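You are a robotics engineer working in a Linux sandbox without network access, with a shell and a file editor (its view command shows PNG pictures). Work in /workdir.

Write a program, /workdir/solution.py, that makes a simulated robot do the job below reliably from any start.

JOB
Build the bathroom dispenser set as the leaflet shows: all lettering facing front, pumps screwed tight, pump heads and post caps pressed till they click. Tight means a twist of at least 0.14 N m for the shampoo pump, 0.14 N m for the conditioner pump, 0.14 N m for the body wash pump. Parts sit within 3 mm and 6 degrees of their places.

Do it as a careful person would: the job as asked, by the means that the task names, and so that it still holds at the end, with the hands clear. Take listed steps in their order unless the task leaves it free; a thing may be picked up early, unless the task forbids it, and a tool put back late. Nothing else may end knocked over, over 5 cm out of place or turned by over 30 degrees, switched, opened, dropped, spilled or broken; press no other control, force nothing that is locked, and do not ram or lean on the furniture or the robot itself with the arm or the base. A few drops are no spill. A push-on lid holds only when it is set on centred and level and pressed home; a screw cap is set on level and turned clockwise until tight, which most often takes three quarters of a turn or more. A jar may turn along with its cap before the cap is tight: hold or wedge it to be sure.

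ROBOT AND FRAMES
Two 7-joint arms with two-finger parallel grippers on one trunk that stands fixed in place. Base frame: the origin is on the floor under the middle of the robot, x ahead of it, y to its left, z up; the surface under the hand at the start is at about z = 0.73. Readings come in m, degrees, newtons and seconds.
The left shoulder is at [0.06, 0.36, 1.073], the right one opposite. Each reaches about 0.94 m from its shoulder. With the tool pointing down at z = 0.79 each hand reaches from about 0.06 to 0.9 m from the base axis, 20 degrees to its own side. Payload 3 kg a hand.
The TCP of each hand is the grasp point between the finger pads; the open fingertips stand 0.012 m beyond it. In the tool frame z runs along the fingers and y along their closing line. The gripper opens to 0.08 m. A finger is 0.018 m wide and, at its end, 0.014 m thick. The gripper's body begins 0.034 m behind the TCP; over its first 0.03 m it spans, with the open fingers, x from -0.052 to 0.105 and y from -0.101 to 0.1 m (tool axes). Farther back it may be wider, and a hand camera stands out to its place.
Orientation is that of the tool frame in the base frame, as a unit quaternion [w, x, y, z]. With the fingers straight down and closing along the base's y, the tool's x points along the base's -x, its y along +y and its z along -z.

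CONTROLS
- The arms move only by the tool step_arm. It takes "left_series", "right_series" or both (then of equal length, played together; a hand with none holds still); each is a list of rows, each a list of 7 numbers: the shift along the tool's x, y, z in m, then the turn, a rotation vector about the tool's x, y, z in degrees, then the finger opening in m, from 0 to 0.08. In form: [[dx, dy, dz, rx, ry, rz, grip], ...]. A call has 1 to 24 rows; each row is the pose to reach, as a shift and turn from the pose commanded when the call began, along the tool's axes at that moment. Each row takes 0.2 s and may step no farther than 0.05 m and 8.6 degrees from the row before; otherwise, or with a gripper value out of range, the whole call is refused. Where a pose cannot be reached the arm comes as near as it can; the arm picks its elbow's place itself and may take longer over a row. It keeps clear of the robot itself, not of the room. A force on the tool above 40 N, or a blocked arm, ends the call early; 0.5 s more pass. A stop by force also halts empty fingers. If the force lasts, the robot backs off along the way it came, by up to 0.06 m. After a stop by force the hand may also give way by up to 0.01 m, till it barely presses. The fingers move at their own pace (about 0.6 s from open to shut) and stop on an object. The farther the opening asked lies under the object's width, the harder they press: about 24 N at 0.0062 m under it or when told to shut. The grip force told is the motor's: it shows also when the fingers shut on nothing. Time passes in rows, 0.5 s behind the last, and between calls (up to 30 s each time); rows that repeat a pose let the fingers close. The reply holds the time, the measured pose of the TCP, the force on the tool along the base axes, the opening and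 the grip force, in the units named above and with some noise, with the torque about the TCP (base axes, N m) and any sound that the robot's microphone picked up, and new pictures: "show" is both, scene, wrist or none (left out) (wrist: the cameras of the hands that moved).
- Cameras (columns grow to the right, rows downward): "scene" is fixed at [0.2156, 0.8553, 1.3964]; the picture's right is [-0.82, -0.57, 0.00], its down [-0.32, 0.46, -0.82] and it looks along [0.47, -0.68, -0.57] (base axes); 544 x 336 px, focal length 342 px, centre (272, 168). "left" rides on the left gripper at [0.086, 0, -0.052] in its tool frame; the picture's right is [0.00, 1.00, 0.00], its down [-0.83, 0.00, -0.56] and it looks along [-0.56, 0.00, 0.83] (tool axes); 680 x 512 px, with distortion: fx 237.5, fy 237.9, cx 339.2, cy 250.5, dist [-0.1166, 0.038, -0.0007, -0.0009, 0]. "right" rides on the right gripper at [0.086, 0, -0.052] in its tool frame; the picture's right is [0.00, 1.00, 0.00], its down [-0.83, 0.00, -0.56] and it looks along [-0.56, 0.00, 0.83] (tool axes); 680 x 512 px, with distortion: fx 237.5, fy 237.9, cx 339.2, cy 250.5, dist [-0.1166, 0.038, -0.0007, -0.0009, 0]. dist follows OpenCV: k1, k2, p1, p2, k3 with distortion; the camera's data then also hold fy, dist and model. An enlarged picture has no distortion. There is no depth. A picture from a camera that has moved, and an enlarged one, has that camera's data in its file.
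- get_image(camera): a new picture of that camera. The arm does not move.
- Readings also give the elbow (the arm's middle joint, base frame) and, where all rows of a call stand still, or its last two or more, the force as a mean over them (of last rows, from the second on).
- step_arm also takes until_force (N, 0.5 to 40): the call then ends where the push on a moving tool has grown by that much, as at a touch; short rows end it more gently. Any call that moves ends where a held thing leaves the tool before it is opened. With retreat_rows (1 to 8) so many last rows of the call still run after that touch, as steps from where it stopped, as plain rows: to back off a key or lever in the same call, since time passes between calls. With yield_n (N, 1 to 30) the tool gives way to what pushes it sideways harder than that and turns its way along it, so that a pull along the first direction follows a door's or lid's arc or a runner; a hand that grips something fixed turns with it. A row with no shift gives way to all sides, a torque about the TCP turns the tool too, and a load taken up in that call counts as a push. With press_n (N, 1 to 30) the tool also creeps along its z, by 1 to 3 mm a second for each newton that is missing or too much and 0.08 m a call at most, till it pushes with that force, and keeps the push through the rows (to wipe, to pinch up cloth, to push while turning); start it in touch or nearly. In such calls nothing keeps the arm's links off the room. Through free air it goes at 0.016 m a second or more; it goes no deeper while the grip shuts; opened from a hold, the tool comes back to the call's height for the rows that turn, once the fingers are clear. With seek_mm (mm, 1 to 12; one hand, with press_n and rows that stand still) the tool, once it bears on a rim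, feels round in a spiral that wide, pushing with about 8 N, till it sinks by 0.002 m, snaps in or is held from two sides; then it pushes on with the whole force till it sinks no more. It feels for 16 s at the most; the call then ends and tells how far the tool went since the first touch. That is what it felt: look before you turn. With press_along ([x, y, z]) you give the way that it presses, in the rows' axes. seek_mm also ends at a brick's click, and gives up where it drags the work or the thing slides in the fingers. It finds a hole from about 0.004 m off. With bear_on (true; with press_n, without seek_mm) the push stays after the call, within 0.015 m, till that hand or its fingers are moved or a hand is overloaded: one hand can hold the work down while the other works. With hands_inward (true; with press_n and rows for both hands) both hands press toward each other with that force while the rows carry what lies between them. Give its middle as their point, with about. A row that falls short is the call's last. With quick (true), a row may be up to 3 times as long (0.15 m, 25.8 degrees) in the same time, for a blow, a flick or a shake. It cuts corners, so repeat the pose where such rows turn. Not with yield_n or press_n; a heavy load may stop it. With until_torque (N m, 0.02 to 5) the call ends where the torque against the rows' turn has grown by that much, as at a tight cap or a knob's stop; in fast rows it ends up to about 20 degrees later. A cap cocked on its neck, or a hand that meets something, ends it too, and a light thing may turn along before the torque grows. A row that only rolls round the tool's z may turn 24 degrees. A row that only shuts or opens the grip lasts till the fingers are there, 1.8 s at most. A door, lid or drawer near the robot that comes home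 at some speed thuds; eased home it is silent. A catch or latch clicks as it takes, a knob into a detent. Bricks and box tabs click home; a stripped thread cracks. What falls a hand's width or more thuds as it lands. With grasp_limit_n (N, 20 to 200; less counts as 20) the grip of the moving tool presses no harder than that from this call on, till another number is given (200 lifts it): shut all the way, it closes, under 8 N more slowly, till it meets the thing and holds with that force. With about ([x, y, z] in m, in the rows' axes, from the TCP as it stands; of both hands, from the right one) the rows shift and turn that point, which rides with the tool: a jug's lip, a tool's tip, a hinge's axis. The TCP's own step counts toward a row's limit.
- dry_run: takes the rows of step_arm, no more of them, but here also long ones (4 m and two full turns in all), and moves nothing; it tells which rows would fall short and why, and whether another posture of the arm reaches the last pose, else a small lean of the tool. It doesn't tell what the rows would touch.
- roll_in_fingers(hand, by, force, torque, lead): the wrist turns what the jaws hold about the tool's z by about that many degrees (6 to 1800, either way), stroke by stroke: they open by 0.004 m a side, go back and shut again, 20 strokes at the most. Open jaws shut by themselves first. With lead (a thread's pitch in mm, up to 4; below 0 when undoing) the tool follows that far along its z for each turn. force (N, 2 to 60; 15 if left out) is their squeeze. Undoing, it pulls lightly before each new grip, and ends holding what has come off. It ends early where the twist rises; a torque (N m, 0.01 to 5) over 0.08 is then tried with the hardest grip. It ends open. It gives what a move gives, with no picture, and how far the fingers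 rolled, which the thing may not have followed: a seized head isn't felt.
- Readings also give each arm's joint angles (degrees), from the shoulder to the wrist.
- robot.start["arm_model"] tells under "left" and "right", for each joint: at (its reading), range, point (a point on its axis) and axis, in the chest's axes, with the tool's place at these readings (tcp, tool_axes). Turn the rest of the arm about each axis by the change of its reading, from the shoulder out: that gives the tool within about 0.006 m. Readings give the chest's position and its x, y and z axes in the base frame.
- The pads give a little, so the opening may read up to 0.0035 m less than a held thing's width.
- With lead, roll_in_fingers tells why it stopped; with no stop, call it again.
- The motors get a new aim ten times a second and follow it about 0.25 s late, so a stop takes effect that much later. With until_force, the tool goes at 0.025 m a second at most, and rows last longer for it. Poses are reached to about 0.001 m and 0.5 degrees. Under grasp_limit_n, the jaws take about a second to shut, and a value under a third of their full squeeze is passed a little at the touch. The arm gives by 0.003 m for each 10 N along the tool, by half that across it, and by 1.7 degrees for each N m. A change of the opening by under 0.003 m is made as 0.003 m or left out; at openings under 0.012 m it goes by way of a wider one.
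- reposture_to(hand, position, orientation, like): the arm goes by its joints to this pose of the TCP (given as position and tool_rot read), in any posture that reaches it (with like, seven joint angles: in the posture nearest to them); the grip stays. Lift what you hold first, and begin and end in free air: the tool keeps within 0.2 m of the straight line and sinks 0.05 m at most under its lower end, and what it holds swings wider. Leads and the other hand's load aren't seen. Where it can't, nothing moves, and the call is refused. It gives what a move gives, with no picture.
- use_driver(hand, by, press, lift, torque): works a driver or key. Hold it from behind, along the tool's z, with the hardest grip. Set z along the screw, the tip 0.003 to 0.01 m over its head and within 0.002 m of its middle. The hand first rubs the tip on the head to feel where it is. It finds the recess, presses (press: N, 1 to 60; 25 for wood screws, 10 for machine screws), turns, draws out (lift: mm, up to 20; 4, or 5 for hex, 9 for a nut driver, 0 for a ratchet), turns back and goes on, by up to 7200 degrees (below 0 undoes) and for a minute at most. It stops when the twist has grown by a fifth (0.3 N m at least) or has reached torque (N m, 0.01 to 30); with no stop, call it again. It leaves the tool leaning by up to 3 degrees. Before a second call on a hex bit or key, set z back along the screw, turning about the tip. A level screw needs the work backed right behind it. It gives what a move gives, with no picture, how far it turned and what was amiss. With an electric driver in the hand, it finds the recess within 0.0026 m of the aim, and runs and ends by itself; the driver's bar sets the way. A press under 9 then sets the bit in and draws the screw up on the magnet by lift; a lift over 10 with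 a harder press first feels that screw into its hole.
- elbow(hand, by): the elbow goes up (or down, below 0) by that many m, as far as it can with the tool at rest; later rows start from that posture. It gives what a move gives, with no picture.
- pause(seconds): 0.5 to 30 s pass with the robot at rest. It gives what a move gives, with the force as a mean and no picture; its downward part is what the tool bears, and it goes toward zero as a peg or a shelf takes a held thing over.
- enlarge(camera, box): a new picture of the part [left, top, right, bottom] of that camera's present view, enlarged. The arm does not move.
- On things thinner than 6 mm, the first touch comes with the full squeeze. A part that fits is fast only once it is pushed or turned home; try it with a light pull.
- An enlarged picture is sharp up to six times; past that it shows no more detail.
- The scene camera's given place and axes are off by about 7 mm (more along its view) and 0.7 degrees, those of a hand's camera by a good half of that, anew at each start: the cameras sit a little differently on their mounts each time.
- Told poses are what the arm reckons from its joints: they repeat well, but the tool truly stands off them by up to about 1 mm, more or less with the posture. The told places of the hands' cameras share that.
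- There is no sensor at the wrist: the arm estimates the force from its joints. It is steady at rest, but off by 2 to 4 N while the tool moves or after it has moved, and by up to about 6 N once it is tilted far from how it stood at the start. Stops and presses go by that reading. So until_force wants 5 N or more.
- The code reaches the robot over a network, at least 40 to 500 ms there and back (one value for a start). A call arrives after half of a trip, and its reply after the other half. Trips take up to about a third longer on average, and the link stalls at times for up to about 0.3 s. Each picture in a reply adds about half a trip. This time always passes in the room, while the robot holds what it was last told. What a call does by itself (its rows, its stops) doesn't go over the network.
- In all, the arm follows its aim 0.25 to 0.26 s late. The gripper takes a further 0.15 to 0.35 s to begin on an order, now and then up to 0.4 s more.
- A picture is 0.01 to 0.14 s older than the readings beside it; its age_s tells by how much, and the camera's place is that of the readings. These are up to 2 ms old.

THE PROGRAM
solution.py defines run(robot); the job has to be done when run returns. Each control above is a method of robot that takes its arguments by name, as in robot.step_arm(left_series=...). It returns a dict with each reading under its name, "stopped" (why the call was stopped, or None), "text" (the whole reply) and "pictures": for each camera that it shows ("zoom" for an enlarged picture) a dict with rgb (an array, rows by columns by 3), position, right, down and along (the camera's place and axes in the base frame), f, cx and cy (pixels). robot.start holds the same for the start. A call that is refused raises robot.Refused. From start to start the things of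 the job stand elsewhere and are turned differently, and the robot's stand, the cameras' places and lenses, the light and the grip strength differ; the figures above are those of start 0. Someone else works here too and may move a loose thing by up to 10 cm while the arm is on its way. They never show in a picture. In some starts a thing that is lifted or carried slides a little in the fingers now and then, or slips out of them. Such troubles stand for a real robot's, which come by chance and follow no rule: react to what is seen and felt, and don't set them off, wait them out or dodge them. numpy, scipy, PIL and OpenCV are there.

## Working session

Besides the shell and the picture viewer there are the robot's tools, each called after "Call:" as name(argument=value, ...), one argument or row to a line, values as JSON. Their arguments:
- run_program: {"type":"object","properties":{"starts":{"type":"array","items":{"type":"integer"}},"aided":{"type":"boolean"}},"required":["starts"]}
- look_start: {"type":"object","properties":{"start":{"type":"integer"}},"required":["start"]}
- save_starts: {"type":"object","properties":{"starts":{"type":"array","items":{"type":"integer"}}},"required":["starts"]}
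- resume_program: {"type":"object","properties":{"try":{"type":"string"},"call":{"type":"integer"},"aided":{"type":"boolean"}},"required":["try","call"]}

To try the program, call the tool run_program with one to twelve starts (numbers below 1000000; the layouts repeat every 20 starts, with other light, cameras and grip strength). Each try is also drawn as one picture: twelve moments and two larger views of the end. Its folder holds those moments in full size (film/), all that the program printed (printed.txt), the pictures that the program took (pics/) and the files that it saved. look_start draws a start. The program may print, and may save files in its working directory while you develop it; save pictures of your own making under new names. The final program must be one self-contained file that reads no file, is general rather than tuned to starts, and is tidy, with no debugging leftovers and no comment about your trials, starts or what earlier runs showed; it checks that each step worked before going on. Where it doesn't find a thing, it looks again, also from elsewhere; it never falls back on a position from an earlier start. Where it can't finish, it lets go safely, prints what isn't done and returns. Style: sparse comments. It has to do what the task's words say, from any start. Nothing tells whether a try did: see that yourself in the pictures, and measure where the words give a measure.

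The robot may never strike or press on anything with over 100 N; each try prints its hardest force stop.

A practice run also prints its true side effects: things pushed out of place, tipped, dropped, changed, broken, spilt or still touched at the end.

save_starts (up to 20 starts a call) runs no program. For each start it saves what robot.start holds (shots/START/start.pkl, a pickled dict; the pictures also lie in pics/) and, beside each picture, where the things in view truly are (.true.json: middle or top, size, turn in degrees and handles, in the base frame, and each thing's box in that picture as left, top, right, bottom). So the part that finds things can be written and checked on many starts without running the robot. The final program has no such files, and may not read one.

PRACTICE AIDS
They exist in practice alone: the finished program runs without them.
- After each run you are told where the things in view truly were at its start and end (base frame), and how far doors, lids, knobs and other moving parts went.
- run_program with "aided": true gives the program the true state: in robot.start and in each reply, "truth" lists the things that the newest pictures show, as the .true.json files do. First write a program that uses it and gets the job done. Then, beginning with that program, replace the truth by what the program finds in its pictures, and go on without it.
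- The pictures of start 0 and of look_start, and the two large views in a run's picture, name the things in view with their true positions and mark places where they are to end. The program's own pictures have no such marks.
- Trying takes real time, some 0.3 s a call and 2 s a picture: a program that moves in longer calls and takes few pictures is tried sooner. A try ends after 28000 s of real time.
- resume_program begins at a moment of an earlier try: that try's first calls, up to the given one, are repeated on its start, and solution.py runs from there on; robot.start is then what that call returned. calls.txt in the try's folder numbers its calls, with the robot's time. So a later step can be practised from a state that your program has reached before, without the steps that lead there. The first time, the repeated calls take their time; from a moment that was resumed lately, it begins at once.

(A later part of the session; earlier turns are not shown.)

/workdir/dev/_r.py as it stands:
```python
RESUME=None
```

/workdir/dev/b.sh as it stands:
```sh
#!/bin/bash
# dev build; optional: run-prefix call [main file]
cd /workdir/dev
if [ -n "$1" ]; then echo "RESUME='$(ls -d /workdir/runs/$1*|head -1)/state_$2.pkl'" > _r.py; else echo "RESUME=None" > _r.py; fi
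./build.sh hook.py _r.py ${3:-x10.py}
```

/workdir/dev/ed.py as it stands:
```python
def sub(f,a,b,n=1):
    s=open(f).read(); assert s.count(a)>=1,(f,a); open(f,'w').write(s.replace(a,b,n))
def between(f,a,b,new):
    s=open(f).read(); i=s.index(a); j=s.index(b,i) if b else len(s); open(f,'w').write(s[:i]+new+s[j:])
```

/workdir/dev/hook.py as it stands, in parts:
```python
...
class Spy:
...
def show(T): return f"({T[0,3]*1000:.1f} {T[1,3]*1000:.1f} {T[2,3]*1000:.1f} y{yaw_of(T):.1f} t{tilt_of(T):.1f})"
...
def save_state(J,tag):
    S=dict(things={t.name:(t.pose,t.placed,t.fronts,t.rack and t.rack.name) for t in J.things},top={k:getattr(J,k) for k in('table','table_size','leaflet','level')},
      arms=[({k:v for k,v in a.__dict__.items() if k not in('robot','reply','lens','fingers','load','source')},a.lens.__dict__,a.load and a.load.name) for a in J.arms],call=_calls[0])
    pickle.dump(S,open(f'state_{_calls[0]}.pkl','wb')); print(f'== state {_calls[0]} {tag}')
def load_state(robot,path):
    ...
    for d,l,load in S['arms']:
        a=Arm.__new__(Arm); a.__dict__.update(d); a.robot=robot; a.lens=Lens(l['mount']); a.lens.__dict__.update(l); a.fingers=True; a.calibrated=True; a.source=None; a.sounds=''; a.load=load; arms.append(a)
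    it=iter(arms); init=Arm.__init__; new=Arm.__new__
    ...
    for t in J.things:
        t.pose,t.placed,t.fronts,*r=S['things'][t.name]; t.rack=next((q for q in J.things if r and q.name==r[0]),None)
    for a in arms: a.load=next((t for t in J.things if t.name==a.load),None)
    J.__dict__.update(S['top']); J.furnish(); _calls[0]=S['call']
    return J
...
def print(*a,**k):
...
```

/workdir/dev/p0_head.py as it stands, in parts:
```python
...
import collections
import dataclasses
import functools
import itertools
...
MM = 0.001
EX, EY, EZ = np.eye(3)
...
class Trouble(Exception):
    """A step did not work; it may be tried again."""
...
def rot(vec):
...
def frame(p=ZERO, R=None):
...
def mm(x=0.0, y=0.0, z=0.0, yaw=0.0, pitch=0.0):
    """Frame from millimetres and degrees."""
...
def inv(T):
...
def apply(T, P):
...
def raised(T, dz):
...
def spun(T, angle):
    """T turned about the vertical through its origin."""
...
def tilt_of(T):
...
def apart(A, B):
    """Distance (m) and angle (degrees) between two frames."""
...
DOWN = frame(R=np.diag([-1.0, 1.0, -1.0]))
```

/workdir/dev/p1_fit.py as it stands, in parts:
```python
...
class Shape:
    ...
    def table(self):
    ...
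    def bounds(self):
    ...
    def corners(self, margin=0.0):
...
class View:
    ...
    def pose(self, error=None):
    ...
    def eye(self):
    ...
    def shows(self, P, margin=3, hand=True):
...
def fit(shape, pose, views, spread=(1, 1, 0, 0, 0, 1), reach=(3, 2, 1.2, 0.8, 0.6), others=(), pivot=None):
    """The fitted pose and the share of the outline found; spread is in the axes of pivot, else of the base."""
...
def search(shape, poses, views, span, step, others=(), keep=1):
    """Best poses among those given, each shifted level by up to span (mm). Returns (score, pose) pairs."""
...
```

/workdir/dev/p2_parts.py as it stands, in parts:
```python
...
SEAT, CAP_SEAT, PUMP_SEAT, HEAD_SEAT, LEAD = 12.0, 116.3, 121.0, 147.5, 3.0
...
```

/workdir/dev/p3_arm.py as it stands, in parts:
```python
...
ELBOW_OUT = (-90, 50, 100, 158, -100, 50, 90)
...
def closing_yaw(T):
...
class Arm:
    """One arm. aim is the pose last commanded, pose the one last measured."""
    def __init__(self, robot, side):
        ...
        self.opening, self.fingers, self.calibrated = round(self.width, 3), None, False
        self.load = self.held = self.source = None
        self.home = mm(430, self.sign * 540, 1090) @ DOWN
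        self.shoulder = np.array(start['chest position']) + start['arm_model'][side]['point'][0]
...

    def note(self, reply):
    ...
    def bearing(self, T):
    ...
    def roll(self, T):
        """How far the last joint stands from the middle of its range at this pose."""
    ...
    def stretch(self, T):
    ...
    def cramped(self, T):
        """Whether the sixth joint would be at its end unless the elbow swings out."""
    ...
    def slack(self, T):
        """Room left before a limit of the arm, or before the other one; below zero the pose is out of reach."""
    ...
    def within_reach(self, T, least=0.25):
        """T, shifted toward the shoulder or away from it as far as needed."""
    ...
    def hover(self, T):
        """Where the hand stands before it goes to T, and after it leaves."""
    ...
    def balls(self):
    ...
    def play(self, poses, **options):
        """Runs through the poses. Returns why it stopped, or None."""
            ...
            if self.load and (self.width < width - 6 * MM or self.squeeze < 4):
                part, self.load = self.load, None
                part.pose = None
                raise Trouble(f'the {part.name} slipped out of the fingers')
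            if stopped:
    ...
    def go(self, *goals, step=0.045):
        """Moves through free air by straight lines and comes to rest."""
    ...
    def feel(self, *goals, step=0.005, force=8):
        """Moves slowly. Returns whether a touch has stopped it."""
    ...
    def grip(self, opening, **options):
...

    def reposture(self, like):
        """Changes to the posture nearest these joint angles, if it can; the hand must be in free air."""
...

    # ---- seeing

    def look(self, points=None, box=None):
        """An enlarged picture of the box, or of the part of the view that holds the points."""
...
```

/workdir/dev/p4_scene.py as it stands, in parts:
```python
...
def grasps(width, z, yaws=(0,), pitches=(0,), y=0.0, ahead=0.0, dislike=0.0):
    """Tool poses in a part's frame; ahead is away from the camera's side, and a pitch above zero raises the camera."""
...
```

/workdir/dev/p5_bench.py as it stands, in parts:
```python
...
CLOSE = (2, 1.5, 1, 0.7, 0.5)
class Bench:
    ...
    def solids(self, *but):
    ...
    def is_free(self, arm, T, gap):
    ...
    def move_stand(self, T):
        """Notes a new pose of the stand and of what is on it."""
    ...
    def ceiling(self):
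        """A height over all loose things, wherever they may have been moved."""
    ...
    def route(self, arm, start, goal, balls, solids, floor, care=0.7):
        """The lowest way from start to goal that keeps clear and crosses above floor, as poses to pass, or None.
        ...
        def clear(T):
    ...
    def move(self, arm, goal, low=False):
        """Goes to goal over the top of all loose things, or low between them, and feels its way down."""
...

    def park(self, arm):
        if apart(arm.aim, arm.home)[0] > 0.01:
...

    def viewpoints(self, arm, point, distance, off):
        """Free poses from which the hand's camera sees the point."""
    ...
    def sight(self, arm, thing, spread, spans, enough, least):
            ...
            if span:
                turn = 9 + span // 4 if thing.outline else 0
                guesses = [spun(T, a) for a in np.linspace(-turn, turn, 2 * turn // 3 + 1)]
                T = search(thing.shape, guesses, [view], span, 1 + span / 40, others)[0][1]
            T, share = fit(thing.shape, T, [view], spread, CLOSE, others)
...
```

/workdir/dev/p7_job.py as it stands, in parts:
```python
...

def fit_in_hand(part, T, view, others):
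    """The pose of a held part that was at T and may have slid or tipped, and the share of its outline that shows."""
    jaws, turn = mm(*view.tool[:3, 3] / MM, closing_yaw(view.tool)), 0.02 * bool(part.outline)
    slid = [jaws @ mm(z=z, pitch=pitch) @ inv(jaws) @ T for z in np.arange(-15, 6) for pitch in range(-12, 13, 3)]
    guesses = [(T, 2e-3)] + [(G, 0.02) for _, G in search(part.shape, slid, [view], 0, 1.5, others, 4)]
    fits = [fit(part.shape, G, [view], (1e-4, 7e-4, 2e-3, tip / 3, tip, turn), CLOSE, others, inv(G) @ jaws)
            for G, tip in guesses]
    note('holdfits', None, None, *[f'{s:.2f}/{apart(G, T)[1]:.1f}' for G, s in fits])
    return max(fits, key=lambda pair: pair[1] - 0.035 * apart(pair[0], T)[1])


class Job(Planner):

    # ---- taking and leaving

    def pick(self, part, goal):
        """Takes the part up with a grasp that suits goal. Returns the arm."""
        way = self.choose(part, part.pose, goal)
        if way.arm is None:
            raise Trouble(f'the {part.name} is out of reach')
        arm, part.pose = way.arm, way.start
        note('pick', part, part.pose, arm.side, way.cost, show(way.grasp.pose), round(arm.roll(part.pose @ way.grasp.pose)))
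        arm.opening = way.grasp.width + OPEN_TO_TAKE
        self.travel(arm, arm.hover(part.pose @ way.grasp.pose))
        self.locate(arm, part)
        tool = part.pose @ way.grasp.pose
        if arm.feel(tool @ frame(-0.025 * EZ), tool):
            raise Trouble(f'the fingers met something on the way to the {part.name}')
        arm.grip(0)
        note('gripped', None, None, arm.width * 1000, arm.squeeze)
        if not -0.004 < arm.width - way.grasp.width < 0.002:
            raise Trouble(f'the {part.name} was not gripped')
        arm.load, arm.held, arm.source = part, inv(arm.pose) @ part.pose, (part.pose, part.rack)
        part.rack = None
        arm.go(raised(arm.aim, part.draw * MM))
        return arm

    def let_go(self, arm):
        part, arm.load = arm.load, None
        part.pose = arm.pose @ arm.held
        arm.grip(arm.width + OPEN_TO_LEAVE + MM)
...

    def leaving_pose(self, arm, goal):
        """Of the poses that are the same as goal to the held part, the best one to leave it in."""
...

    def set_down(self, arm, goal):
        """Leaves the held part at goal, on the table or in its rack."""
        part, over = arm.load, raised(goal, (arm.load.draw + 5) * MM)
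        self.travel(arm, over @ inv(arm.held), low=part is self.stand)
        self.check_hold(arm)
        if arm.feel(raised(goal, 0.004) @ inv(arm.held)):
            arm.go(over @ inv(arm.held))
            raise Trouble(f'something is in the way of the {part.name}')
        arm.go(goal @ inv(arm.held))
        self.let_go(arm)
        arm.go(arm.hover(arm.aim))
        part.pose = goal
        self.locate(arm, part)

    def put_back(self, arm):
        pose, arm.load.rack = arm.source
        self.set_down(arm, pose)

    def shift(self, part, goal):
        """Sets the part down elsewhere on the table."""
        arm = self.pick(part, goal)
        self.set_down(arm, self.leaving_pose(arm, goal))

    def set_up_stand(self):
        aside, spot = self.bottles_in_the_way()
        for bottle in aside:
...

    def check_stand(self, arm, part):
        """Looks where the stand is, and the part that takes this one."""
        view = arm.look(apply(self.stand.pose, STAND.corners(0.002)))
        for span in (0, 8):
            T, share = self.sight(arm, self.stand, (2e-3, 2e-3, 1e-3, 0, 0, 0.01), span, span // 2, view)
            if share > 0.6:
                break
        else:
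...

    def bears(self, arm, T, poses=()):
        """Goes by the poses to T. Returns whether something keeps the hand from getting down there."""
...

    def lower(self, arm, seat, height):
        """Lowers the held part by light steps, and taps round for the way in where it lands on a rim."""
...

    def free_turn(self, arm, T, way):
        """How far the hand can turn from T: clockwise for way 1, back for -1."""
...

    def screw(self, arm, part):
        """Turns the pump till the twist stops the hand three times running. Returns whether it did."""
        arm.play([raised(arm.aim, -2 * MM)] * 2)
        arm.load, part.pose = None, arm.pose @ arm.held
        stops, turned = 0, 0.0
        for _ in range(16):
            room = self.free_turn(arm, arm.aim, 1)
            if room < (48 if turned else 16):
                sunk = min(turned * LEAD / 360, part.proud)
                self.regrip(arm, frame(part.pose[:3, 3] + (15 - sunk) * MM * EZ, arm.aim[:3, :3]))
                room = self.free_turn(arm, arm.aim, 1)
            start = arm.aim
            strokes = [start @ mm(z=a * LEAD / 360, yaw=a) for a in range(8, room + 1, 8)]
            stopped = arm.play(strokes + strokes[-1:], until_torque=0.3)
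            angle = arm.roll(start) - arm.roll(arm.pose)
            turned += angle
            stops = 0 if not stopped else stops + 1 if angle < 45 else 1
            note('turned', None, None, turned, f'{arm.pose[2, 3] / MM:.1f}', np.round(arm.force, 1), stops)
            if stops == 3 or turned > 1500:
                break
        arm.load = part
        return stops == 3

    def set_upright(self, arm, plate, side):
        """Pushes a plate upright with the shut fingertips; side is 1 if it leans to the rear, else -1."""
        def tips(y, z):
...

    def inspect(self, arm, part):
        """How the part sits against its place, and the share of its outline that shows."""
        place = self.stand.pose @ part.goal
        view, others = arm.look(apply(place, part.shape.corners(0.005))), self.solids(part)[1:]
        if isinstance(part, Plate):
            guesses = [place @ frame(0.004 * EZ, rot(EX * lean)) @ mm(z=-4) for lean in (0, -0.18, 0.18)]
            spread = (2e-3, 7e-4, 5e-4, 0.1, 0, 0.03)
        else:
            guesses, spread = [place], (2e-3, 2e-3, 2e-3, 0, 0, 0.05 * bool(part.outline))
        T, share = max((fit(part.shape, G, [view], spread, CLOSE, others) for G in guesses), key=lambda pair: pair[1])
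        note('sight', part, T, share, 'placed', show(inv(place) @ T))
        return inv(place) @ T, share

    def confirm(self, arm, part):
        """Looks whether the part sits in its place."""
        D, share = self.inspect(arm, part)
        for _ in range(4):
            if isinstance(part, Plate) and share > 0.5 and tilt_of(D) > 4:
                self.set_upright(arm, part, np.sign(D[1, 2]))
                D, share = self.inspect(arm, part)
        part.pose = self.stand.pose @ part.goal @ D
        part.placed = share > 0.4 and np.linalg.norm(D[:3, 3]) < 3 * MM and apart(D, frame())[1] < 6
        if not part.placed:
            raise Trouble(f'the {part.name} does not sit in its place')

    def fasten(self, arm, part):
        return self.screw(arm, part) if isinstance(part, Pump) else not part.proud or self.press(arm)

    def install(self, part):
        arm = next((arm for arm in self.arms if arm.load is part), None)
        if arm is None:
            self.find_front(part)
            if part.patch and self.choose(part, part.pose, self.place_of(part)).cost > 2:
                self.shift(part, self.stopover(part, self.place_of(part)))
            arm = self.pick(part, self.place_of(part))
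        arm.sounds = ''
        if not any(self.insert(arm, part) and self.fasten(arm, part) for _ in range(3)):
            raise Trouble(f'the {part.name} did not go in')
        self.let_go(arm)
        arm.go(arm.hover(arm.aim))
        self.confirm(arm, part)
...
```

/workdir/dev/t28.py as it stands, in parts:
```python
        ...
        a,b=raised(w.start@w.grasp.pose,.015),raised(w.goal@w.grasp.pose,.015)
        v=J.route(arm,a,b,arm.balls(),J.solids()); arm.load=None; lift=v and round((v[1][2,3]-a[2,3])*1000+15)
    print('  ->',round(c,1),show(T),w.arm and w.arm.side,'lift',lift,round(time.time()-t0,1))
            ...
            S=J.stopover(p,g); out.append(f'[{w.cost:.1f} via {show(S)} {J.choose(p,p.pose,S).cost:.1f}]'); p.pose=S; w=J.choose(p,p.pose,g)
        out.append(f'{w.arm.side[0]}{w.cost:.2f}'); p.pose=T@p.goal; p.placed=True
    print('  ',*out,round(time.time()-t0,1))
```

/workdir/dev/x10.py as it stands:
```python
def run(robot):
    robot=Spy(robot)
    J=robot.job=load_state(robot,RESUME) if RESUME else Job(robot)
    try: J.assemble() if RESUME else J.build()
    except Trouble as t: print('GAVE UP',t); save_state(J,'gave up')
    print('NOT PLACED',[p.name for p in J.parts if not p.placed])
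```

```bash
cd /workdir/dev && python3 - <<'E'
from ed import *
sub('p0_head.py',"import dataclasses\n","import contextlib\nimport dataclasses\n")
f='p3_arm.py'
sub(f,"""                part, self.load = self.load, None
                part.pose = None
                raise Trouble(f'the {part.name} slipped out of the fingers')""","""                self.lost, self.load.pose, self.load = self.load, None, None
                raise Trouble(f'the {self.lost.name} slipped out of the fingers')""")
sub(f,"        self.load = self.held = self.source = None\n","        self.load = self.held = self.source = self.lost = None\n        self.elbow_out = False\n")
between(f,"    def reposture(self","    # ---- seeing",'''    def reposture(self, T, like=None):
        """Goes through free air to T, in the posture nearest to these joint angles or in the usual one, if it can."""
        x, y, z, w = Rotation.from_matrix(T[:3, :3]).as_quat()
        usual = -self.sign * self.bearing(T), 5, 0, 125, 0, 55, self.sign * self.roll(T) - 45
        with contextlib.suppress(self.robot.Refused):
            self.note(self.robot.reposture_to(hand=self.side, position=T[:3, 3].tolist(),
                                              orientation=[float(v) for v in (w, x, y, z)],
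                                              like=[float(v) for v in like or usual]))
            self.aim, self.samples, self.elbow_out = T if apart(self.pose, T)[0] < 0.005 else self.pose, 2, bool(like)

    def unwind(self):
        """Brings the arm back to its usual posture if the shoulder or the elbow has swung round."""
        if max(abs(self.joints[0]), abs(self.joints[2])) > 95 or abs(self.joints[4]) > 70 or self.elbow_out:
            self.reposture(self.aim)

    def parked(self):
        return apart(self.aim, self.home)[0] < 0.01

''')
f='p5_bench.py'
between(f,"    def park(self","    def viewpoints(",'''    def clearing(self, arm, T):
        """A pose over T where the arm has room to change its posture."""
        lift = self.ceiling() + 0.07 - apply(T, arm.balls()[:, :3])[:, 2].min()
        return arm.within_reach(raised(T, max(lift, 0)), 0.3)

    def come_out(self, arm):
        """Leaves a cramped place, away from the shoulder first, and brings the elbow back."""
        if arm.elbow_out:
            outward = arm.within_reach(raised(arm.aim, 0.02), 0.32)
            if self.is_free(arm, outward, 0.008):
                self.move(arm, outward, low=True)
            self.move(arm, self.clearing(arm, arm.aim))
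            arm.unwind()

    def park(self, arm):
        if not arm.parked():
            self.come_out(arm)
            self.move(arm, arm.home)
            arm.unwind()

    def travel(self, arm, goal, low=False, then=None):
        """Parks the other arm and goes to goal, with the elbow swung out if the pose that comes then needs it."""
        self.park(next(other for other in self.arms if other is not arm))
        self.come_out(arm)
        if then is not None and arm.cramped(then):
            self.move(arm, self.clearing(arm, goal))
            arm.reposture(arm.aim, ELBOW_OUT)
        self.move(arm, goal, low)

''')
sub(f,"""                turn = 9 + span // 4 if thing.outline else 0
                guesses = [spun(T, a) for a in np.linspace(-turn, turn, 2 * turn // 3 + 1)]
""","""                step = min(3, 0.17 / thing.shape.bounds[1][0])
                count = round((7 + span / 4) / step) if thing.outline else 0
                guesses = [spun(T, k * step) for k in range(-count, count + 1)]
""")
f='p7_job.py'
between(f,"def fit_in_hand(","    def leaving_pose(",'''def fit_in_hand(part, T, view, others):
    """The pose of a held part that was at T and may have slid or tipped, and the share of its outline that shows."""
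    jaws, turn = mm(*view.tool[:3, 3] / MM, closing_yaw(view.tool)), 0.02 * bool(part.outline)
    guesses = [(T, 2e-3)]
    for pitches, tip, keep in (([0], 2e-3, 2), (range(-12, 13, 3), 0.02, 3)):
        slid = [jaws @ mm(z=z, pitch=pitch) @ inv(jaws) @ T for z in np.arange(-22, 6) for pitch in pitches]
        guesses += [(G, tip) for _, G in search(part.shape, slid, [view], 0, 1.5, others, keep)]
    fits = [fit(part.shape, G, [view], (1e-4, 7e-4, 2e-3, tip / 3, tip, turn), CLOSE, others, jaws) for G, tip in guesses]
    note('holdfits', None, None, *[f'{s:.2f}/{apart(G, T)[1]:.1f}' for G, s in fits])
    return max(fits, key=lambda pair: pair[1] - 0.035 * apart(pair[0], T)[1])


class Job(Planner):

    # ---- taking and leaving

    def take(self, part, goal):
        """Looks at the part from close by and grips it in a way that suits goal. Returns the arm."""
        way = self.choose(part, part.pose, goal)
        if way.arm is None:
            raise Trouble(f'the {part.name} is out of reach')
        arm, grasp, part.pose = way.arm, way.grasp, way.start
        note('pick', part, part.pose, arm.side, way.cost, show(grasp.pose), round(arm.roll(part.pose @ grasp.pose)))
        part.tries[arm, grasp] += 1
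        arm.opening, tool = grasp.width + OPEN_TO_TAKE, part.pose @ grasp.pose
        self.travel(arm, arm.hover(tool), then=tool)
        self.locate(arm, part)
        tool = part.pose @ grasp.pose
        if arm.feel(tool @ frame(-0.025 * EZ), tool):
            raise Trouble(f'the fingers met something on the way to the {part.name}')
        arm.grip(0)
        note('gripped', None, None, arm.width * 1000, arm.squeeze)
        if not -0.004 < arm.width - grasp.width < 0.002:
            raise Trouble(f'the {part.name} was not gripped')
        arm.load, arm.held = part, inv(arm.pose) @ part.pose
        arm.source = part.pose, part.rack, part.seated
        return arm

    def pick(self, part, goal):
        arm = self.take(part, goal)
        lift, part.rack, part.seated = part.depth + 10 if part.seated else part.draw, None, False
        arm.go(raised(arm.aim, lift * MM), step=0.02)
        return arm

    def let_go(self, arm):
        """Opens the fingers and draws back."""
        part, arm.load = arm.load, None
        part.pose = arm.pose @ arm.held
        arm.grip(arm.width + OPEN_TO_LEAVE + MM)
        arm.go(arm.hover(arm.aim))

    def check_hold(self, arm):
        """Looks how the part lies in the fingers: as it did, or slid and tipped."""
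        part, T = arm.load, arm.pose @ arm.held
        view, others = arm.look(apply(T, part.shape.corners(0.012))), self.solids()[1:]
        note('HOLD', part, T, view, others, arm.pose)
        found, share = fit_in_hand(part, T, view, others)
        note('sight', part, found, share, 'hold', show(inv(T) @ found))
        if share < 0.4:
            raise Trouble(f'the {part.name} does not lie in the fingers as it should')
        arm.held = inv(arm.pose) @ found

''')
between(f,"    def set_down(self","    def set_up_stand(",'''    def set_down(self, arm, goal):
        """Leaves the held part at goal, on the table or in its rack."""
        part = arm.load
        over = raised(goal, (max(part.draw, part.depth) + 5) * MM)
        self.travel(arm, over @ inv(arm.held), part.low, goal @ inv(arm.held))
        if part is not self.stand:
            with contextlib.suppress(Trouble):
                self.check_hold(arm)
        over, tool = over @ inv(arm.held), goal @ inv(arm.held)
        if not arm.feel(raised(over, -0.003), raised(tool, 0.004), force=8 + max(0, -arm.force[2])):
            arm.go(tool)
        elif arm.pose[2, 3] > tool[2, 3] + 0.012:
            arm.go(over)
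            raise Trouble(f'something is in the way of the {part.name}')
        self.let_go(arm)
        part.pose = goal

    def shift(self, part, goal):
        """Sets the part down elsewhere on the table."""
        arm = self.pick(part, goal)
        self.set_down(arm, self.leaving_pose(arm, goal))
        part.tries.clear()
        self.locate(arm, part)

''')
between(f,"    def check_stand(self","    def bears(",'''    def check_stand(self, arm, part):
        """Looks where the stand is, and the part that takes this one."""
        self.move_stand(self.sight(arm, self.stand, (2e-3, 2e-3, 1e-3, 0, 0, 0.01), (0, 16), 0.72, 0.5)[0])
        if part.host:
            part.host.pose = self.sight(arm, part.host, (1e-3, 1e-3, 0, 0, 0, 0), (0, 3), 0.5, 0.4)[0]

''')
between(f,"    def lower(self","    def free_turn(",'''    def lower(self, arm, seat, height, snug):
        """Lowers the held part by light steps, and taps round for the way in where it lands on a rim."""
        for up in np.linspace(height, 0, int(np.ceil(height / 2.6)) + 1)[1:]:
            T = raised(seat, up * MM)
            if self.bears(arm, T):
                if arm.pose[2, 3] - seat[2, 3] < snug * MM:
                    break
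                T = raised(T, arm.pose[2, 3] - T[2, 3] - 2.8 * MM)
                for radius in (0.7, 1.3, 1.9, 2.5):
                    angles = np.linspace(0, 2 * np.pi, int(8 * radius) + 2)
                    taps = [mm(radius * np.cos(a), radius * np.sin(a), z) @ T for a in angles for z in (1.5, 0)]
                    if not self.bears(arm, T, taps):
                        break
                else:
                    return False
        return True

    def insert(self, arm, part):
        """Brings the held part over its place, looks and lowers it. Returns whether it went in."""
        goal = self.leaving_pose(arm, self.place_of(part))
        spin, over = inv(self.place_of(part)) @ goal, raised(goal, (part.depth - part.drop + 12) * MM) @ inv(arm.held)
        beside = [arm.within_reach(frame(self.stand.pose[:3, :3] @ (0, way * part.aside * MM, up)) @ over)
                  for up in (0.0, 0.04, 0.09) for way in (-1, 1)]
        free = [T for T in beside if part.aside and self.is_free(arm, T, 0.012)]
        self.travel(arm, min(free or [over], key=lambda T: 5 * T[2, 3] + apart(T, arm.aim)[0]), part.low)
        self.check_hold(arm)
        self.check_stand(arm, part)
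        place = self.place_of(part) @ spin @ inv(arm.held)
        over = raised(place, (part.depth - part.drop + 12) * MM)
        height = (part.rim or part.depth) - part.drop + 2.5
        if free:
            self.move(arm, over, low=True)
        if arm.feel(raised(over, -0.006), raised(place, height * MM)):
            return False
        return self.lower(arm, raised(place, part.proud * MM), height - part.proud, max(1.8, part.snug - part.drop))

    def withdraw(self, arm):
        """Tries the held part with a light pull and draws it out of its place unless it is fast. Returns whether it came."""
        part, start = arm.load, arm.pose
        arm.play([start] * 3)
        if arm.feel(raised(start, 0.01), step=0.002):
            arm.go(start)
            return False
        over = raised(self.place_of(part), (part.depth - part.drop + 12) * MM) @ inv(arm.held)
        arm.feel(raised(arm.aim, max(0, over[2, 3] - arm.aim[2, 3])))
        return True

    def press(self, arm):
        """Pushes down till it clicks. Returns whether it did."""
        arm.sounds = ''
        for _ in range(9):
            arm.play([raised(arm.aim, -3 * MM)] * 3)
            note('pressed', None, None, f'{arm.pose[2, 3] / MM:.1f}', np.round(arm.force, 1), arm.sounds)
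            if 'snap' in arm.sounds or arm.force[2] > 30:
                break
        arm.play([arm.pose] * 4)
        return 'snap' in arm.sounds

''')
E
grep -h "pressed\|bears.*\] 0\|pick .*\(cap\|head\)" /workdir/runs/027_start1/log.txt | sed -n '/cap/,$p' | head -24 | cut -c1-120; grep -h "turned" /workdir/runs/027_start1/log.txt | head -12| cut -c1-120
```

```text
  #159 v36 t347 c53 pick left post cap (542.8 -365.8 730.4 y39.6 t0.0) right 0.968 (0.0 0.0 17.0 y180.0 t160.0) 1 
  #174 v39 t389 c57 bears   [ 0.9 -0.2  0.1] [ 0.2 -0.7 -0.2] 0 
  #175 v39 t390 c57 bears   [ 0.6 -0.1 -0.1] [ 0.  -1.1  0. ] 0 
  #176 v39 t392 c57 bears   [ 0.5  0.  -0.2] [ 0.3 -1.6  0.7] 0 
  #177 v39 t393 c57 bears   [ 0.4  0.2 -0.4] [ 1.3 -0.2 -0.2] 0 
  #178 v39 t394 c57 bears   [0.4 0.2 0.3] [ 1.3 -1.3  0.9] 0 
  #179 v39 t395 c57 pressed   865.0 [-0.2 -2.   6.2]  
  #180 v39 t396 c57 pressed   863.7 [-2.8 -4.2 10.8] snap 
  #184 v40 t401 c57 pick right post cap (509.3 -227.2 730.4 y20.2 t0.0) right 0.000 (0.0 0.0 16.0 y180.0 t180.0) -41 
  #196 v43 t427 c60 bears   [ 0.1  0.3 -0.6] [0.9 0.9 2. ] 0 
  #197 v43 t428 c60 bears   [-0.1  0.4  0.2] [0.7 0.7 1.5] 0 
  #198 v43 t430 c60 bears   [0.3 0.  0.2] [0.4 0.6 2.7] 0 
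  #199 v43 t431 c60 bears   [ 0.3 -0.2  0. ] [1.  0.1 1.7] 0 
  #200 v43 t432 c60 bears   [ 0.4 -0.1  0.2] [2.  0.3 2.3] 0 
  #201 v43 t433 c60 pressed   864.5 [ 0.1 -0.1  8. ]  
  #202 v43 t434 c60 pressed   863.4 [-2.6  1.5 13.2] snap 
  #219 v48 t466 c64 bears   [ 0.5  0.4 -0.3] [ 1.  -2.9  2.8] 0 
  #220 v48 t467 c64 bears   [ 0.5  0.2 -0.1] [ 0.3 -0.3  1.8] 0 
  #221 v48 t468 c64 bears   [ 0.4  0.3 -0.4] [ 1.1 -0.5  2.5] 0 
  #222 v48 t469 c64 bears   [ 0.3  0.3 -0.1] [ 0.2 -0.3  2.1] 0 
  #264 v53 t583 c68 bears   [0.4 0.2 0.3] [0.3 0.1 2.1] 0 
  #265 v53 t584 c68 bears   [0.4 0.1 0.5] [0.9 0.2 2.4] 0 
  #266 v53 t585 c68 bears   [0.5 0.3 0.4] [1.7 0.2 2.1] 0 
  #267 v53 t587 c68 bears   [ 0.4  0.2 -0. ] [1.6 0.2 0.3] 0 
  #224 v48 t473 c64 turned   56.240 871.2 [ 0.2 -0.2  6.7] 0 
  #231 v48 t499 c64 turned   336.659 869.0 [0.9 0.9 2.2] 0 
  #237 v48 t518 c65 turned   378.377 869.0 [ 1.8 -1.2  0.5] 1 
  #239 v48 t529 c65 turned   618.082 867.3 [ 0.5  0.9 -0.1] 0 
  #245 v48 t550 c65 turned   727.823 866.3 [1.7 2.2 2.2] 1 
  #246 v48 t551 c66 turned   732.131 866.4 [-0.8 -1.3  1.6] 2 
  #247 v48 t552 c66 turned   740.828 866.4 [0.7 1.1 1.5] 3 
  #269 v53 t591 c68 turned   88.273 871.7 [ 0.5 -0.8  4.8] 0 
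  #276 v53 t617 c68 turned   376.276 869.3 [1.  0.5 1.5] 0 
  #283 v53 t644 c68 turned   656.281 866.9 [ 0.4 -0.8  3.8] 0 
  #289 v53 t664 c69 turned   725.106 866.6 [ 1.  -1.8  1.6] 1 
  #290 v53 t665 c69 turned   738.930 866.7 [1.3 1.3 3.1] 2 
```

```bash
cd /workdir/dev && python3 - <<'E'
from ed import *
f='p7_job.py'
between(f,"    def press(self","    def free_turn(",'''    def press(self, arm):
        """Pushes down till it clicks. Returns whether it did, or at least holds against a pull."""
        for _ in range(9):
            if 'snap' in arm.sounds or arm.force[2] > 30:
                break
            arm.play([raised(arm.aim, -3 * MM)] * 3)
            note('pressed', None, None, f'{arm.pose[2, 3] / MM:.1f}', np.round(arm.force, 1), arm.sounds)
        arm.play([arm.pose] * 4)
        return 'snap' in arm.sounds or not self.withdraw(arm)

''')
between(f,"    def screw(self","    def set_upright(",'''    def screw(self, arm, part):
        """Turns the pump till the twist stops the hand three times running. Returns whether it did."""
        arm.play([raised(arm.pose, -2.5 * MM)] * 2)
        arm.load, part.pose = None, arm.pose @ arm.held
        home = (self.stand.pose @ part.goal)[2, 3]
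        stops, turned = 0, 0.0
        for _ in range(16):
            room = self.free_turn(arm, arm.aim, 1)
            if room < (48 if turned else 16):
                self.regrip(arm, frame(part.pose[:3, 3] + 15 * MM * EZ, arm.aim[:3, :3]))
                room = self.free_turn(arm, arm.aim, 1)
            start = arm.aim
            strokes = [start @ mm(z=a * LEAD / 360, yaw=a) for a in range(8, room + 1, 8)]
            stopped = arm.play(strokes + strokes[-1:], until_torque=0.3)
            angle = arm.roll(start) - arm.roll(arm.pose)
            turned += angle
            part.pose[2, 3] = max(home, part.pose[2, 3] - angle * LEAD / 360 * MM)
            stops = 0 if not stopped else stops + 1 if angle < 45 else 1
            note('turned', None, None, turned, f'{arm.pose[2, 3] / MM:.1f}', np.round(arm.force, 1), stops)
            if stops == 3 or turned > 1500:
                break
        arm.load, arm.held = part, inv(arm.pose) @ part.pose
        return stops == 3

''')
between(f,"    def inspect(self",None,'''    def inspect(self, arm, part):
        """How the part sits against its place, seen from here or else from other sides; None if it is not there."""
        place, been = self.stand.pose @ part.goal, [arm.aim]
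        if isinstance(part, Plate):
            guesses = [place @ frame(0.004 * EZ, rot(EX * lean)) @ mm(z=-4) for lean in (0, -0.18, 0.18)]
            spread = (2e-3, 7e-4, 5e-4, 0.1, 0, 0.03)
        else:
            guesses = [raised(place, dz * MM) for dz in (0, 4, 8)]
            spread = (2e-3, 2e-3, 2e-3, 0, 0, 0.05 * bool(part.outline))
        while True:
            view, others = arm.look(apply(place, part.shape.corners(0.005))), self.solids(part)[1:]
            fits = [fit(part.shape, G, [view], spread, CLOSE, others, G) for G in guesses]
            T, share = max(fits, key=lambda pair: pair[1] - 20 * (pair[0][2, 3] - place[2, 3]))
            note('sight', part, T, share, 'placed', show(inv(place) @ T))
            if share > 0.45:
                return inv(place) @ T
            poses = [P for P in self.viewpoints(arm, apply(place, part.shape.bounds[0]), 0.2, 0)
                     if all(apart(P, B)[1] > 25 for B in been)]
            if len(been) == 3 or not poses:
                return None
            been.append(min(poses, key=lambda P: arm.eye(P) @ place[:3, 1]))
            self.travel(arm, been[-1])

    def confirm(self, arm, part):
        """Looks whether the part sits in its place, and sets a leaning plate upright."""
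        D = self.inspect(arm, part)
        for _ in range(4):
            if isinstance(part, Plate) and D is not None and tilt_of(D) > 4:
                self.set_upright(arm, part, np.sign(D[1, 2]))
                D = self.inspect(arm, part)
        part.seated = D is not None
        part.pose = self.stand.pose @ part.goal @ D if part.seated else None
        part.done = part.seated and np.linalg.norm(D[:3, 3]) < 3 * MM and apart(D, frame())[1] < 6
        if not part.done:
            raise Trouble(f'the {part.name} does not sit in its place')

    def fetch(self, part):
        """Picks the part up to suit its place, by way of the table if one grasp will not do. Returns the arm."""
        if part.pose is None:
            raise Trouble(f'the {part.name} was not found')
        if tilt_of(part.pose) > 45:
            self.shift(part, self.stopover(part, self.place_of(part)))
        self.find_front(part)
        if part.lies and not part.seated and self.choose(part, part.pose, self.place_of(part)).cost > 2:
            self.shift(part, self.stopover(part, self.place_of(part)))
        return self.pick(part, self.place_of(part))

    def fasten(self, arm, part):
        return self.screw(arm, part) if isinstance(part, Pump) else not part.proud or self.press(arm)

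    def install(self, part):
        arm = self.take(part, part.pose) if part.seated and part.proud else self.fetch(part)
        for _ in range(3):
            arm.sounds = ''
            part.seated = part.seated or self.insert(arm, part) or not self.withdraw(arm)
            if part.seated and self.fasten(arm, part):
                break
            part.seated = part.seated and not self.withdraw(arm)
        else:
            raise Trouble(f'the {part.name} did not go in')
        self.let_go(arm)
        self.confirm(arm, part)
        if part is self.plates[1]:
            for plate in self.plates[::2]:
                self.confirm(arm, plate)

    # ---- after trouble

    def over(self, arm, T):
        """Whether what the hand holds, or has just held, is right above T."""
        return np.linalg.norm((arm.pose @ arm.held - T)[:2, 3]) < 0.008

    def trace(self, arm):
        """Looks whether a part that slipped out has dropped into its place, or back to where it came from."""
        part, arm.lost, places = arm.lost, None, [arm.source]
        if part is not self.stand:
            places.append((raised(self.place_of(part), (part.proud - part.drop) * MM), None, True))
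        places = [place for place in places if self.over(arm, place[0])]
        arm.grip(0.06)
        for part.pose, part.rack, part.seated in places:
            with contextlib.suppress(Trouble):
                return self.locate(arm, part)
        part.pose, part.rack, part.seated = None, None, False

    def get_clear(self, arm):
        """Parks the hand, and by the arm's joints where a straight way fails."""
        try:
            self.park(arm)
        except Trouble:
            if not arm.feel(self.clearing(arm, arm.aim), step=0.012, force=15):
                arm.reposture(arm.home)

    def put_back(self, arm):
        part, (pose, rack, seated) = arm.load, arm.source
        if not part.low:
            self.get_clear(arm)
        self.set_down(arm, pose)
        part.rack, part.seated = rack, seated

    def back_off(self, arm):
        """Frees the hand and parks it. A part that is in its place stays there; any other goes back."""
        part = arm.load
        if part in self.parts and not part.seated and self.over(arm, self.place_of(part)):
            part.seated = not self.withdraw(arm)
        if part and part.seated:
            self.let_go(arm)
        elif part:
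            self.put_back(arm)
        elif not arm.parked():
            if arm.lost:
                self.trace(arm)
            elif arm.squeeze > 4:
                arm.grip(arm.width + OPEN_TO_LEAVE)
            with contextlib.suppress(Trouble):
                arm.feel(arm.hover(arm.aim), step=0.012, force=15)
        self.get_clear(arm)

    def abandon(self, arm):
        """Lowers what the hand still holds onto the freest part of the table."""
        part = arm.load
        spots = [mm(x, arm.sign * y, self.level / MM) for x in range(440, 701, 40) for y in range(0, 401, 40)]
        spot = spots[self.free_spots(part, spots, 0.03).argmax()]
        self.travel(arm, frame(spot[:3, 3] + 0.15 * EZ, arm.aim[:3, :3]))
        arm.feel(raised(arm.aim, -0.14), force=8 + max(0, -arm.force[2]))
        self.let_go(arm)

    # ---- the whole

    def persist(self, step, *args):
        """Takes the step; after any trouble backs off, looks round and tries anew."""
        for left in range(5, -1, -1):
            try:
                if self.stale:
                    for arm in sorted(self.arms, key=Arm.parked) if self.surveys else ():
                        self.back_off(arm)
                    self.look_round()
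                return step(*args)
            except (Trouble, self.robot.Refused) as trouble:
                print(f'Trouble: {trouble}.')
                self.stale = True
                if not left:
                    raise

    def build(self):
        self.persist(self.set_up_stand)
        self.assemble()

    def assemble(self):
        for _ in range(2):
            for part in self.parts:
                if not part.done:
                    self.persist(self.install, part)

    def finish(self):
        """Leaves the hands empty and clear."""
        for arm in sorted(self.arms, key=Arm.parked) * 2:
            with contextlib.suppress(Trouble, self.robot.Refused):
                self.back_off(arm)
            with contextlib.suppress(Trouble, self.robot.Refused):
                if arm.load:
                    self.abandon(arm)
''')
f='hook.py'
sub(f,"(t.pose,t.placed,t.fronts,t.rack and t.rack.name)","(t.pose,t.done,t.fronts,t.rack and t.rack.name,t.seated)")
sub(f,"if k not in('robot','reply','lens','fingers','load','source')","if k not in('robot','reply','lens','fingers','load','source','lost')")
sub(f,"a.source=None;","a.source=a.lost=None; a.elbow_out=d.get('elbow_out',False); a.home=mm(430,a.sign*540,1090)@DOWN;")
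sub(f,"t.pose,t.placed,t.fronts,*r=S['things'][t.name];","t.pose,t.done,t.fronts,*r=S['things'][t.name]; t.seated=r[1] if len(r)>1 else t.done;")
sub(f,"J.furnish();","J.furnish(); J.stale=False; J.surveys=1;")
open('x10.py','w').write('''def run(robot):
    robot=Spy(robot)
    J=robot.job=load_state(robot,RESUME) if RESUME else Job(robot)
    try: J.assemble() if RESUME else J.build()
    except (Trouble,robot.Refused) as t: print('GAVE UP',t); save_state(J,'gave up')
    J.finish()
    print('NOT PLACED',[p.name for p in J.parts if not p.done])
''')
sub('t28.py',"p.placed=True","p.seated=True")
sub('t28.py',"v=J.route(arm,a,b,arm.balls(),J.solids())","v=J.route(arm,a,b,arm.balls(),J.solids(),0.0)")
sub('t28.py',"out.append(f'{w.arm.side[0]}{w.cost:.2f}')","out.append(f'{w.arm.side[0]}{w.cost:.2f}'+'C'*int(w.arm.cramped(w.start@w.grasp.pose)))")
E
grep -n "placed\|\.patch\|\.rest\b\|\.fast" p*_*.py; ./b.sh; (python3 t28.py 0 1 3 6 8 9 > /tmp/a.txt 2>&1 & python3 t28.py 10 14 15 16 18 > /tmp/b.txt 2>&1; wait); grep -v " spot" /tmp/a.txt /tmp/b.txt | cut -d: -f2-
```

```text
p4_scene.py:49:        self.seated = self.fast = self.done = False
p7_job.py:246:            note('sight', part, T, share, 'placed', show(inv(place) @ T))
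p7_job.py:288:            if part.seated and self.fasten(arm, part):
1994 ../solution.py
0 (662.00 17.00 730.00 yaw -174.00 tilt 0.00)
  -> 0 (640.00 40.00 730.00 yaw -140.00 tilt 0.00) left lift 15 44.4
   l0.00 l0.00 l0.38 l0.01 r1.05 r0.75 r0.53 r0.08 r0.19 r0.24 r0.15 r0.00 l0.15 l0.00 l0.00 46.2
1 (510.00 -96.00 730.00 yaw 6.00 tilt 0.00)
  -> 0 (520.00 -60.00 730.00 yaw -60.00 tilt 0.00) right lift 15 2.4
   l0.00 l0.00 l0.10 l0.01 r0.00 r1.05 r0.01 r0.01 r0.01 r0.77 r0.00 r0.00 r0.06 l1.15C l0.00 3.4
3 (675.00 -168.00 730.00 yaw -176.00 tilt 0.00)
  aside conditioner bottle (700.00 60.00 730.00 yaw -120.00 tilt 0.00)
  -> 0 (540.00 -100.00 730.00 yaw -100.00 tilt 0.00) right lift 15 12.7
   l0.00 l0.00 l0.10 l0.01 r0.00 r0.00 r0.01 r0.01 r0.01 r0.00 r0.50 r0.00 l0.00 l0.15 l0.00 13.4
6 (589.00 21.00 730.00 yaw 6.00 tilt 0.00)
  aside body wash bottle (540.00 420.00 730.00 yaw 30.00 tilt 0.00)
  -> 0 (480.00 60.00 730.00 yaw -90.00 tilt 0.00) right lift 15 36.6
Traceback (most recent call last):
  File "/workdir/dev/t28.py", line 35, in <module>
    S=J.stopover(p,g); out.append(f'[{w.cost:.1f} via {show(S)} {J.choose(p,p.pose,S).cost:.1f}]'); p.pose=S; w=J.choose(p,p.pose,g)
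  File "/workdir/dev/p6_plan.py", line 159, in stopover
    raise Trouble(f'no way was found to bring the {part.name} to its place')
dv.Trouble: no way was found to bring the right post cap to its place
10 (694.00 -49.00 730.00 yaw 49.00 tilt 0.00)
  -> 0 (540.00 -20.00 730.00 yaw -90.00 tilt 0.00) left lift 15 2.5
   l0.10 l0.02 l0.38 l0.01 r0.00 r0.00 r0.01 r0.01 r0.01 r0.00 r0.01 r0.00 l1.00C l1.00C r0.09 3.4
14 (676.00 6.00 730.00 yaw 171.00 tilt 0.00)
  -> 0 (580.00 40.00 730.00 yaw -90.00 tilt 0.00) left lift 15 2.8
   l0.38 l0.00 l0.10 l0.01 r0.00 r0.00 r0.23 r0.01 r0.01 r0.15 r0.00 r0.00 l0.00 l0.00 l0.15 4.0
15 (603.00 75.00 730.00 yaw 97.00 tilt 0.00)
  aside body wash bottle (460.00 -330.00 730.00 yaw 0.00 tilt 0.00)
  -> 0 (560.00 60.00 730.00 yaw -110.00 tilt 0.00) left lift 15 13.0
   l0.10 l0.00 r0.00 l0.01 r0.00 r0.00 r0.01 r0.01 r0.01 r0.00 r0.00 r0.00 l1.00C l1.00C l1.00C 13.8
16 (522.00 -154.00 730.00 yaw -17.00 tilt 0.00)
  aside body wash bottle (480.00 330.00 730.00 yaw 0.00 tilt 0.00)
  -> 0 (460.00 -100.00 730.00 yaw -70.00 tilt 0.00) left lift 15 12.1
   l0.00 l0.00 l0.00 l0.01 r0.00 r0.00 r0.01 r0.01 r0.01 r0.00 r0.00 r0.00 l0.00 [2.3 via (480.00 330.00 730.00 yaw 90.00 tilt 0.00) 2.3] l0.00 l0.00 34.2
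18 (591.00 -11.00 730.00 yaw 19.00 tilt 0.00)
  -> 0 (540.00 -40.00 730.00 yaw -70.00 tilt 0.00) left lift 15 5.5
   l0.38 l0.10 l0.00 l0.08 r0.07 r0.00 r0.01 r0.01 r0.01 r0.00 r0.00 r0.00 l1.00C l1.00C l1.00C 6.6
```

```bash
cd /workdir/dev && sed -i 's/self.seated = self.fast = self.done = False/self.seated = self.done = False/' p4_scene.py && cat /tmp/a.txt | sed -n '/^0 /,/^1 /p;/^6 /,$p' | head -70; cat > t56.py <<'E'
from t28 import *
def why(J,p,g):
    solids=J.solids(p); print(p.name,show(p.pose),show(g))
    names={id(t.shape):t.name for t in J.things}
    for gr in p.grasps[:8]:
        for arm in J.arms:
            a,P=J.easiest(arm,p,p.pose,gr,p.draw,OPEN_TO_TAKE,solids); b,Q=J.easiest(arm,p,g,gr,p.depth+12,OPEN_TO_LEAVE,solids)
            print('  ',show(gr.pose),arm.side,round(a,2),round(b,2),'slack',round(arm.slack(P@gr.pose),2),round(arm.slack(Q@gr.pose),2),'stretch',round(arm.stretch(P@gr.pose),3))
J=truejob(6); J.stand.pose=T=mm(480,60,730,-90)
for p in J.parts[:5]: p.pose=T@p.goal; p.seated=True
why(J,J.caps[1],J.place_of(J.caps[1]))
J=truejob(16); J.stand.pose=T=mm(460,-100,730,-70)
for p in J.parts[:13]: p.pose=T@p.goal; p.seated=True
p=J.parts[13]; why(J,p,J.place_of(p))
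E
python3 t56.py
```

```text
0 (662.00 17.00 730.00 yaw -174.00 tilt 0.00)
    spot (580.00 60.00 730.00 yaw -90.00 tilt 0.00) 2.211 0.013 2.843 10.2
    spot (620.00 60.00 730.00 yaw -90.00 tilt 0.00) 2.525 0.013 2.843 0.617
    spot (660.00 60.00 730.00 yaw -70.00 tilt 0.00) 2.791 0.018 2.843 10.077
    spot (662.00 17.00 730.00 yaw -174.00 tilt 0.00) 3.223 0.037 0.0 10.709
    spot (640.00 40.00 730.00 yaw -140.00 tilt 0.00) 3.469 0.015 0.525 0.396
    spot (580.00 60.00 730.00 yaw -90.00 tilt 0.00) 2.211 0.013 2.843 10.2
    spot (660.00 80.00 730.00 yaw -120.00 tilt 0.00) 2.252 0.034 0.525 11.949
    spot (640.00 80.00 730.00 yaw -140.00 tilt 0.00) 2.282 0.047 0.525 10.912
    spot (620.00 60.00 730.00 yaw -90.00 tilt 0.00) 2.525 0.013 2.843 0.617
    spot (700.00 100.00 730.00 yaw -100.00 tilt 0.00) 2.67 0.042 0.525 23.469
    spot (660.00 60.00 730.00 yaw -70.00 tilt 0.00) 2.791 0.018 2.843 10.077
    spot (680.00 80.00 730.00 yaw -140.00 tilt 0.00) 2.955 0.045 0.525 11.773
    spot (700.00 80.00 730.00 yaw -120.00 tilt 0.00) 3.033 0.034 0.525 23.109
    spot (660.00 60.00 730.00 yaw -100.00 tilt 0.00) 3.049 0.013 0.525 20.919
    spot (662.00 17.00 730.00 yaw -174.00 tilt 0.00) 3.223 0.037 0.0 10.709
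    spot (660.00 120.00 730.00 yaw -130.00 tilt 0.00) 3.228 0.028 0.525 11.91
  -> 0 (640.00 40.00 730.00 yaw -140.00 tilt 0.00) left lift 15 44.4
   l0.00 l0.00 l0.38 l0.01 r1.05 r0.75 r0.53 r0.08 r0.19 r0.24 r0.15 r0.00 l0.15 l0.00 l0.00 46.2
1 (510.00 -96.00 730.00 yaw 6.00 tilt 0.00)
6 (589.00 21.00 730.00 yaw 6.00 tilt 0.00)
    spot (500.00 60.00 730.00 yaw -100.00 tilt 0.00) 0.598 0.038 28.094 10.592
    spot (500.00 60.00 730.00 yaw -80.00 tilt 0.00) 1.054 0.027 28.094 10.349
    spot (540.00 20.00 730.00 yaw -120.00 tilt 0.00) 2.075 0.014 33.508 10.722
    spot (560.00 80.00 730.00 yaw -40.00 tilt 0.00) 2.32 0.024 1.594 20.143
    spot (589.00 21.00 730.00 yaw 6.00 tilt 0.00) 3.402 0.031 0.0 40.0
    spot (520.00 60.00 730.00 yaw -100.00 tilt 0.00) 0.492 0.039 28.094 10.244
    spot (480.00 60.00 730.00 yaw -90.00 tilt 0.00) 0.829 0.033 1.094 10.592
    spot (520.00 80.00 730.00 yaw -70.00 tilt 0.00) 1.278 0.027 1.094 10.544
    spot (540.00 100.00 730.00 yaw -50.00 tilt 0.00) 1.526 0.036 1.094 20.301
    spot (560.00 60.00 730.00 yaw -150.00 tilt 0.00) 1.792 0.054 1.094 10.244
    spot (480.00 100.00 730.00 yaw -90.00 tilt 0.00) 1.934 0.019 1.094 10.544
  aside body wash bottle (540.00 420.00 730.00 yaw 30.00 tilt 0.00)
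  -> 0 (480.00 60.00 730.00 yaw -90.00 tilt 0.00) right lift 15 36.6
Traceback (most recent call last):
  File "/workdir/dev/t28.py", line 35, in <module>
    S=J.stopover(p,g); out.append(f'[{w.cost:.1f} via {show(S)} {J.choose(p,p.pose,S).cost:.1f}]'); p.pose=S; w=J.choose(p,p.pose,g)
  File "/workdir/dev/p6_plan.py", line 159, in stopover
    raise Trouble(f'no way was found to bring the {part.name} to its place')
dv.Trouble: no way was found to bring the right post cap to its place
right post cap (567.00 -150.00 730.00 yaw -68.00 tilt 0.00) (496.00 -46.00 846.30 yaw -90.00 tilt 0.00)
   (0.00 0.00 16.00 yaw 180.00 tilt 180.00) right inf 0.0 slack 1.03 3.26 stretch 0.476
   (0.00 0.00 16.00 yaw 180.00 tilt 180.00) left inf 0.0 slack 1.5 2.8 stretch 0.643
   (0.00 0.00 17.00 yaw 180.00 tilt 160.00) right inf 0.09 slack 0.67 2.98 stretch 0.483
   (0.00 0.00 17.00 yaw 180.00 tilt 160.00) left inf 0.09 slack 1.9 2.87 stretch 0.592
   (0.00 0.00 17.00 yaw 180.00 tilt 160.00) right inf 0.09 slack 1.38 3.5 stretch 0.482
   (0.00 0.00 17.00 yaw 180.00 tilt 160.00) left inf 0.09 slack -0.08 2.73 stretch 0.709
   (0.00 0.00 17.00 yaw 180.00 tilt 145.00) right inf 0.22 slack 1.62 3.28 stretch 0.494
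   (0.00 0.00 17.00 yaw 180.00 tilt 145.00) left inf 0.22 slack -1.45 2.08 stretch 0.764
body wash name plate (378.00 293.00 734.00 yaw -73.00 tilt 0.00) (442.68 -172.28 742.00 yaw -70.00 tilt 0.00)
   (-0.00 -5.26 34.09 yaw -90.00 tilt 154.00) right inf 1.0 slack -0.11 1.85 stretch 0.596
   (-0.00 -5.26 34.09 yaw -90.00 tilt 154.00) left 2.34 0.0 slack 0.36 1.01 stretch 0.218
   (-0.00 -4.69 34.35 yaw -90.00 tilt 157.00) right inf 1.0 slack -0.13 1.91 stretch 0.601
   (-0.00 -4.69 34.35 yaw -90.00 tilt 157.00) left 2.23 0.0 slack 0.39 1.03 stretch 0.22
   (-0.00 -6.00 33.69 yaw -90.00 tilt 150.00) right inf 1.0 slack -0.08 1.8 stretch 0.591
   (-0.00 -6.00 33.69 yaw -90.00 tilt 150.00) left 2.44 0.0 slack 0.35 0.98 stretch 0.217
```

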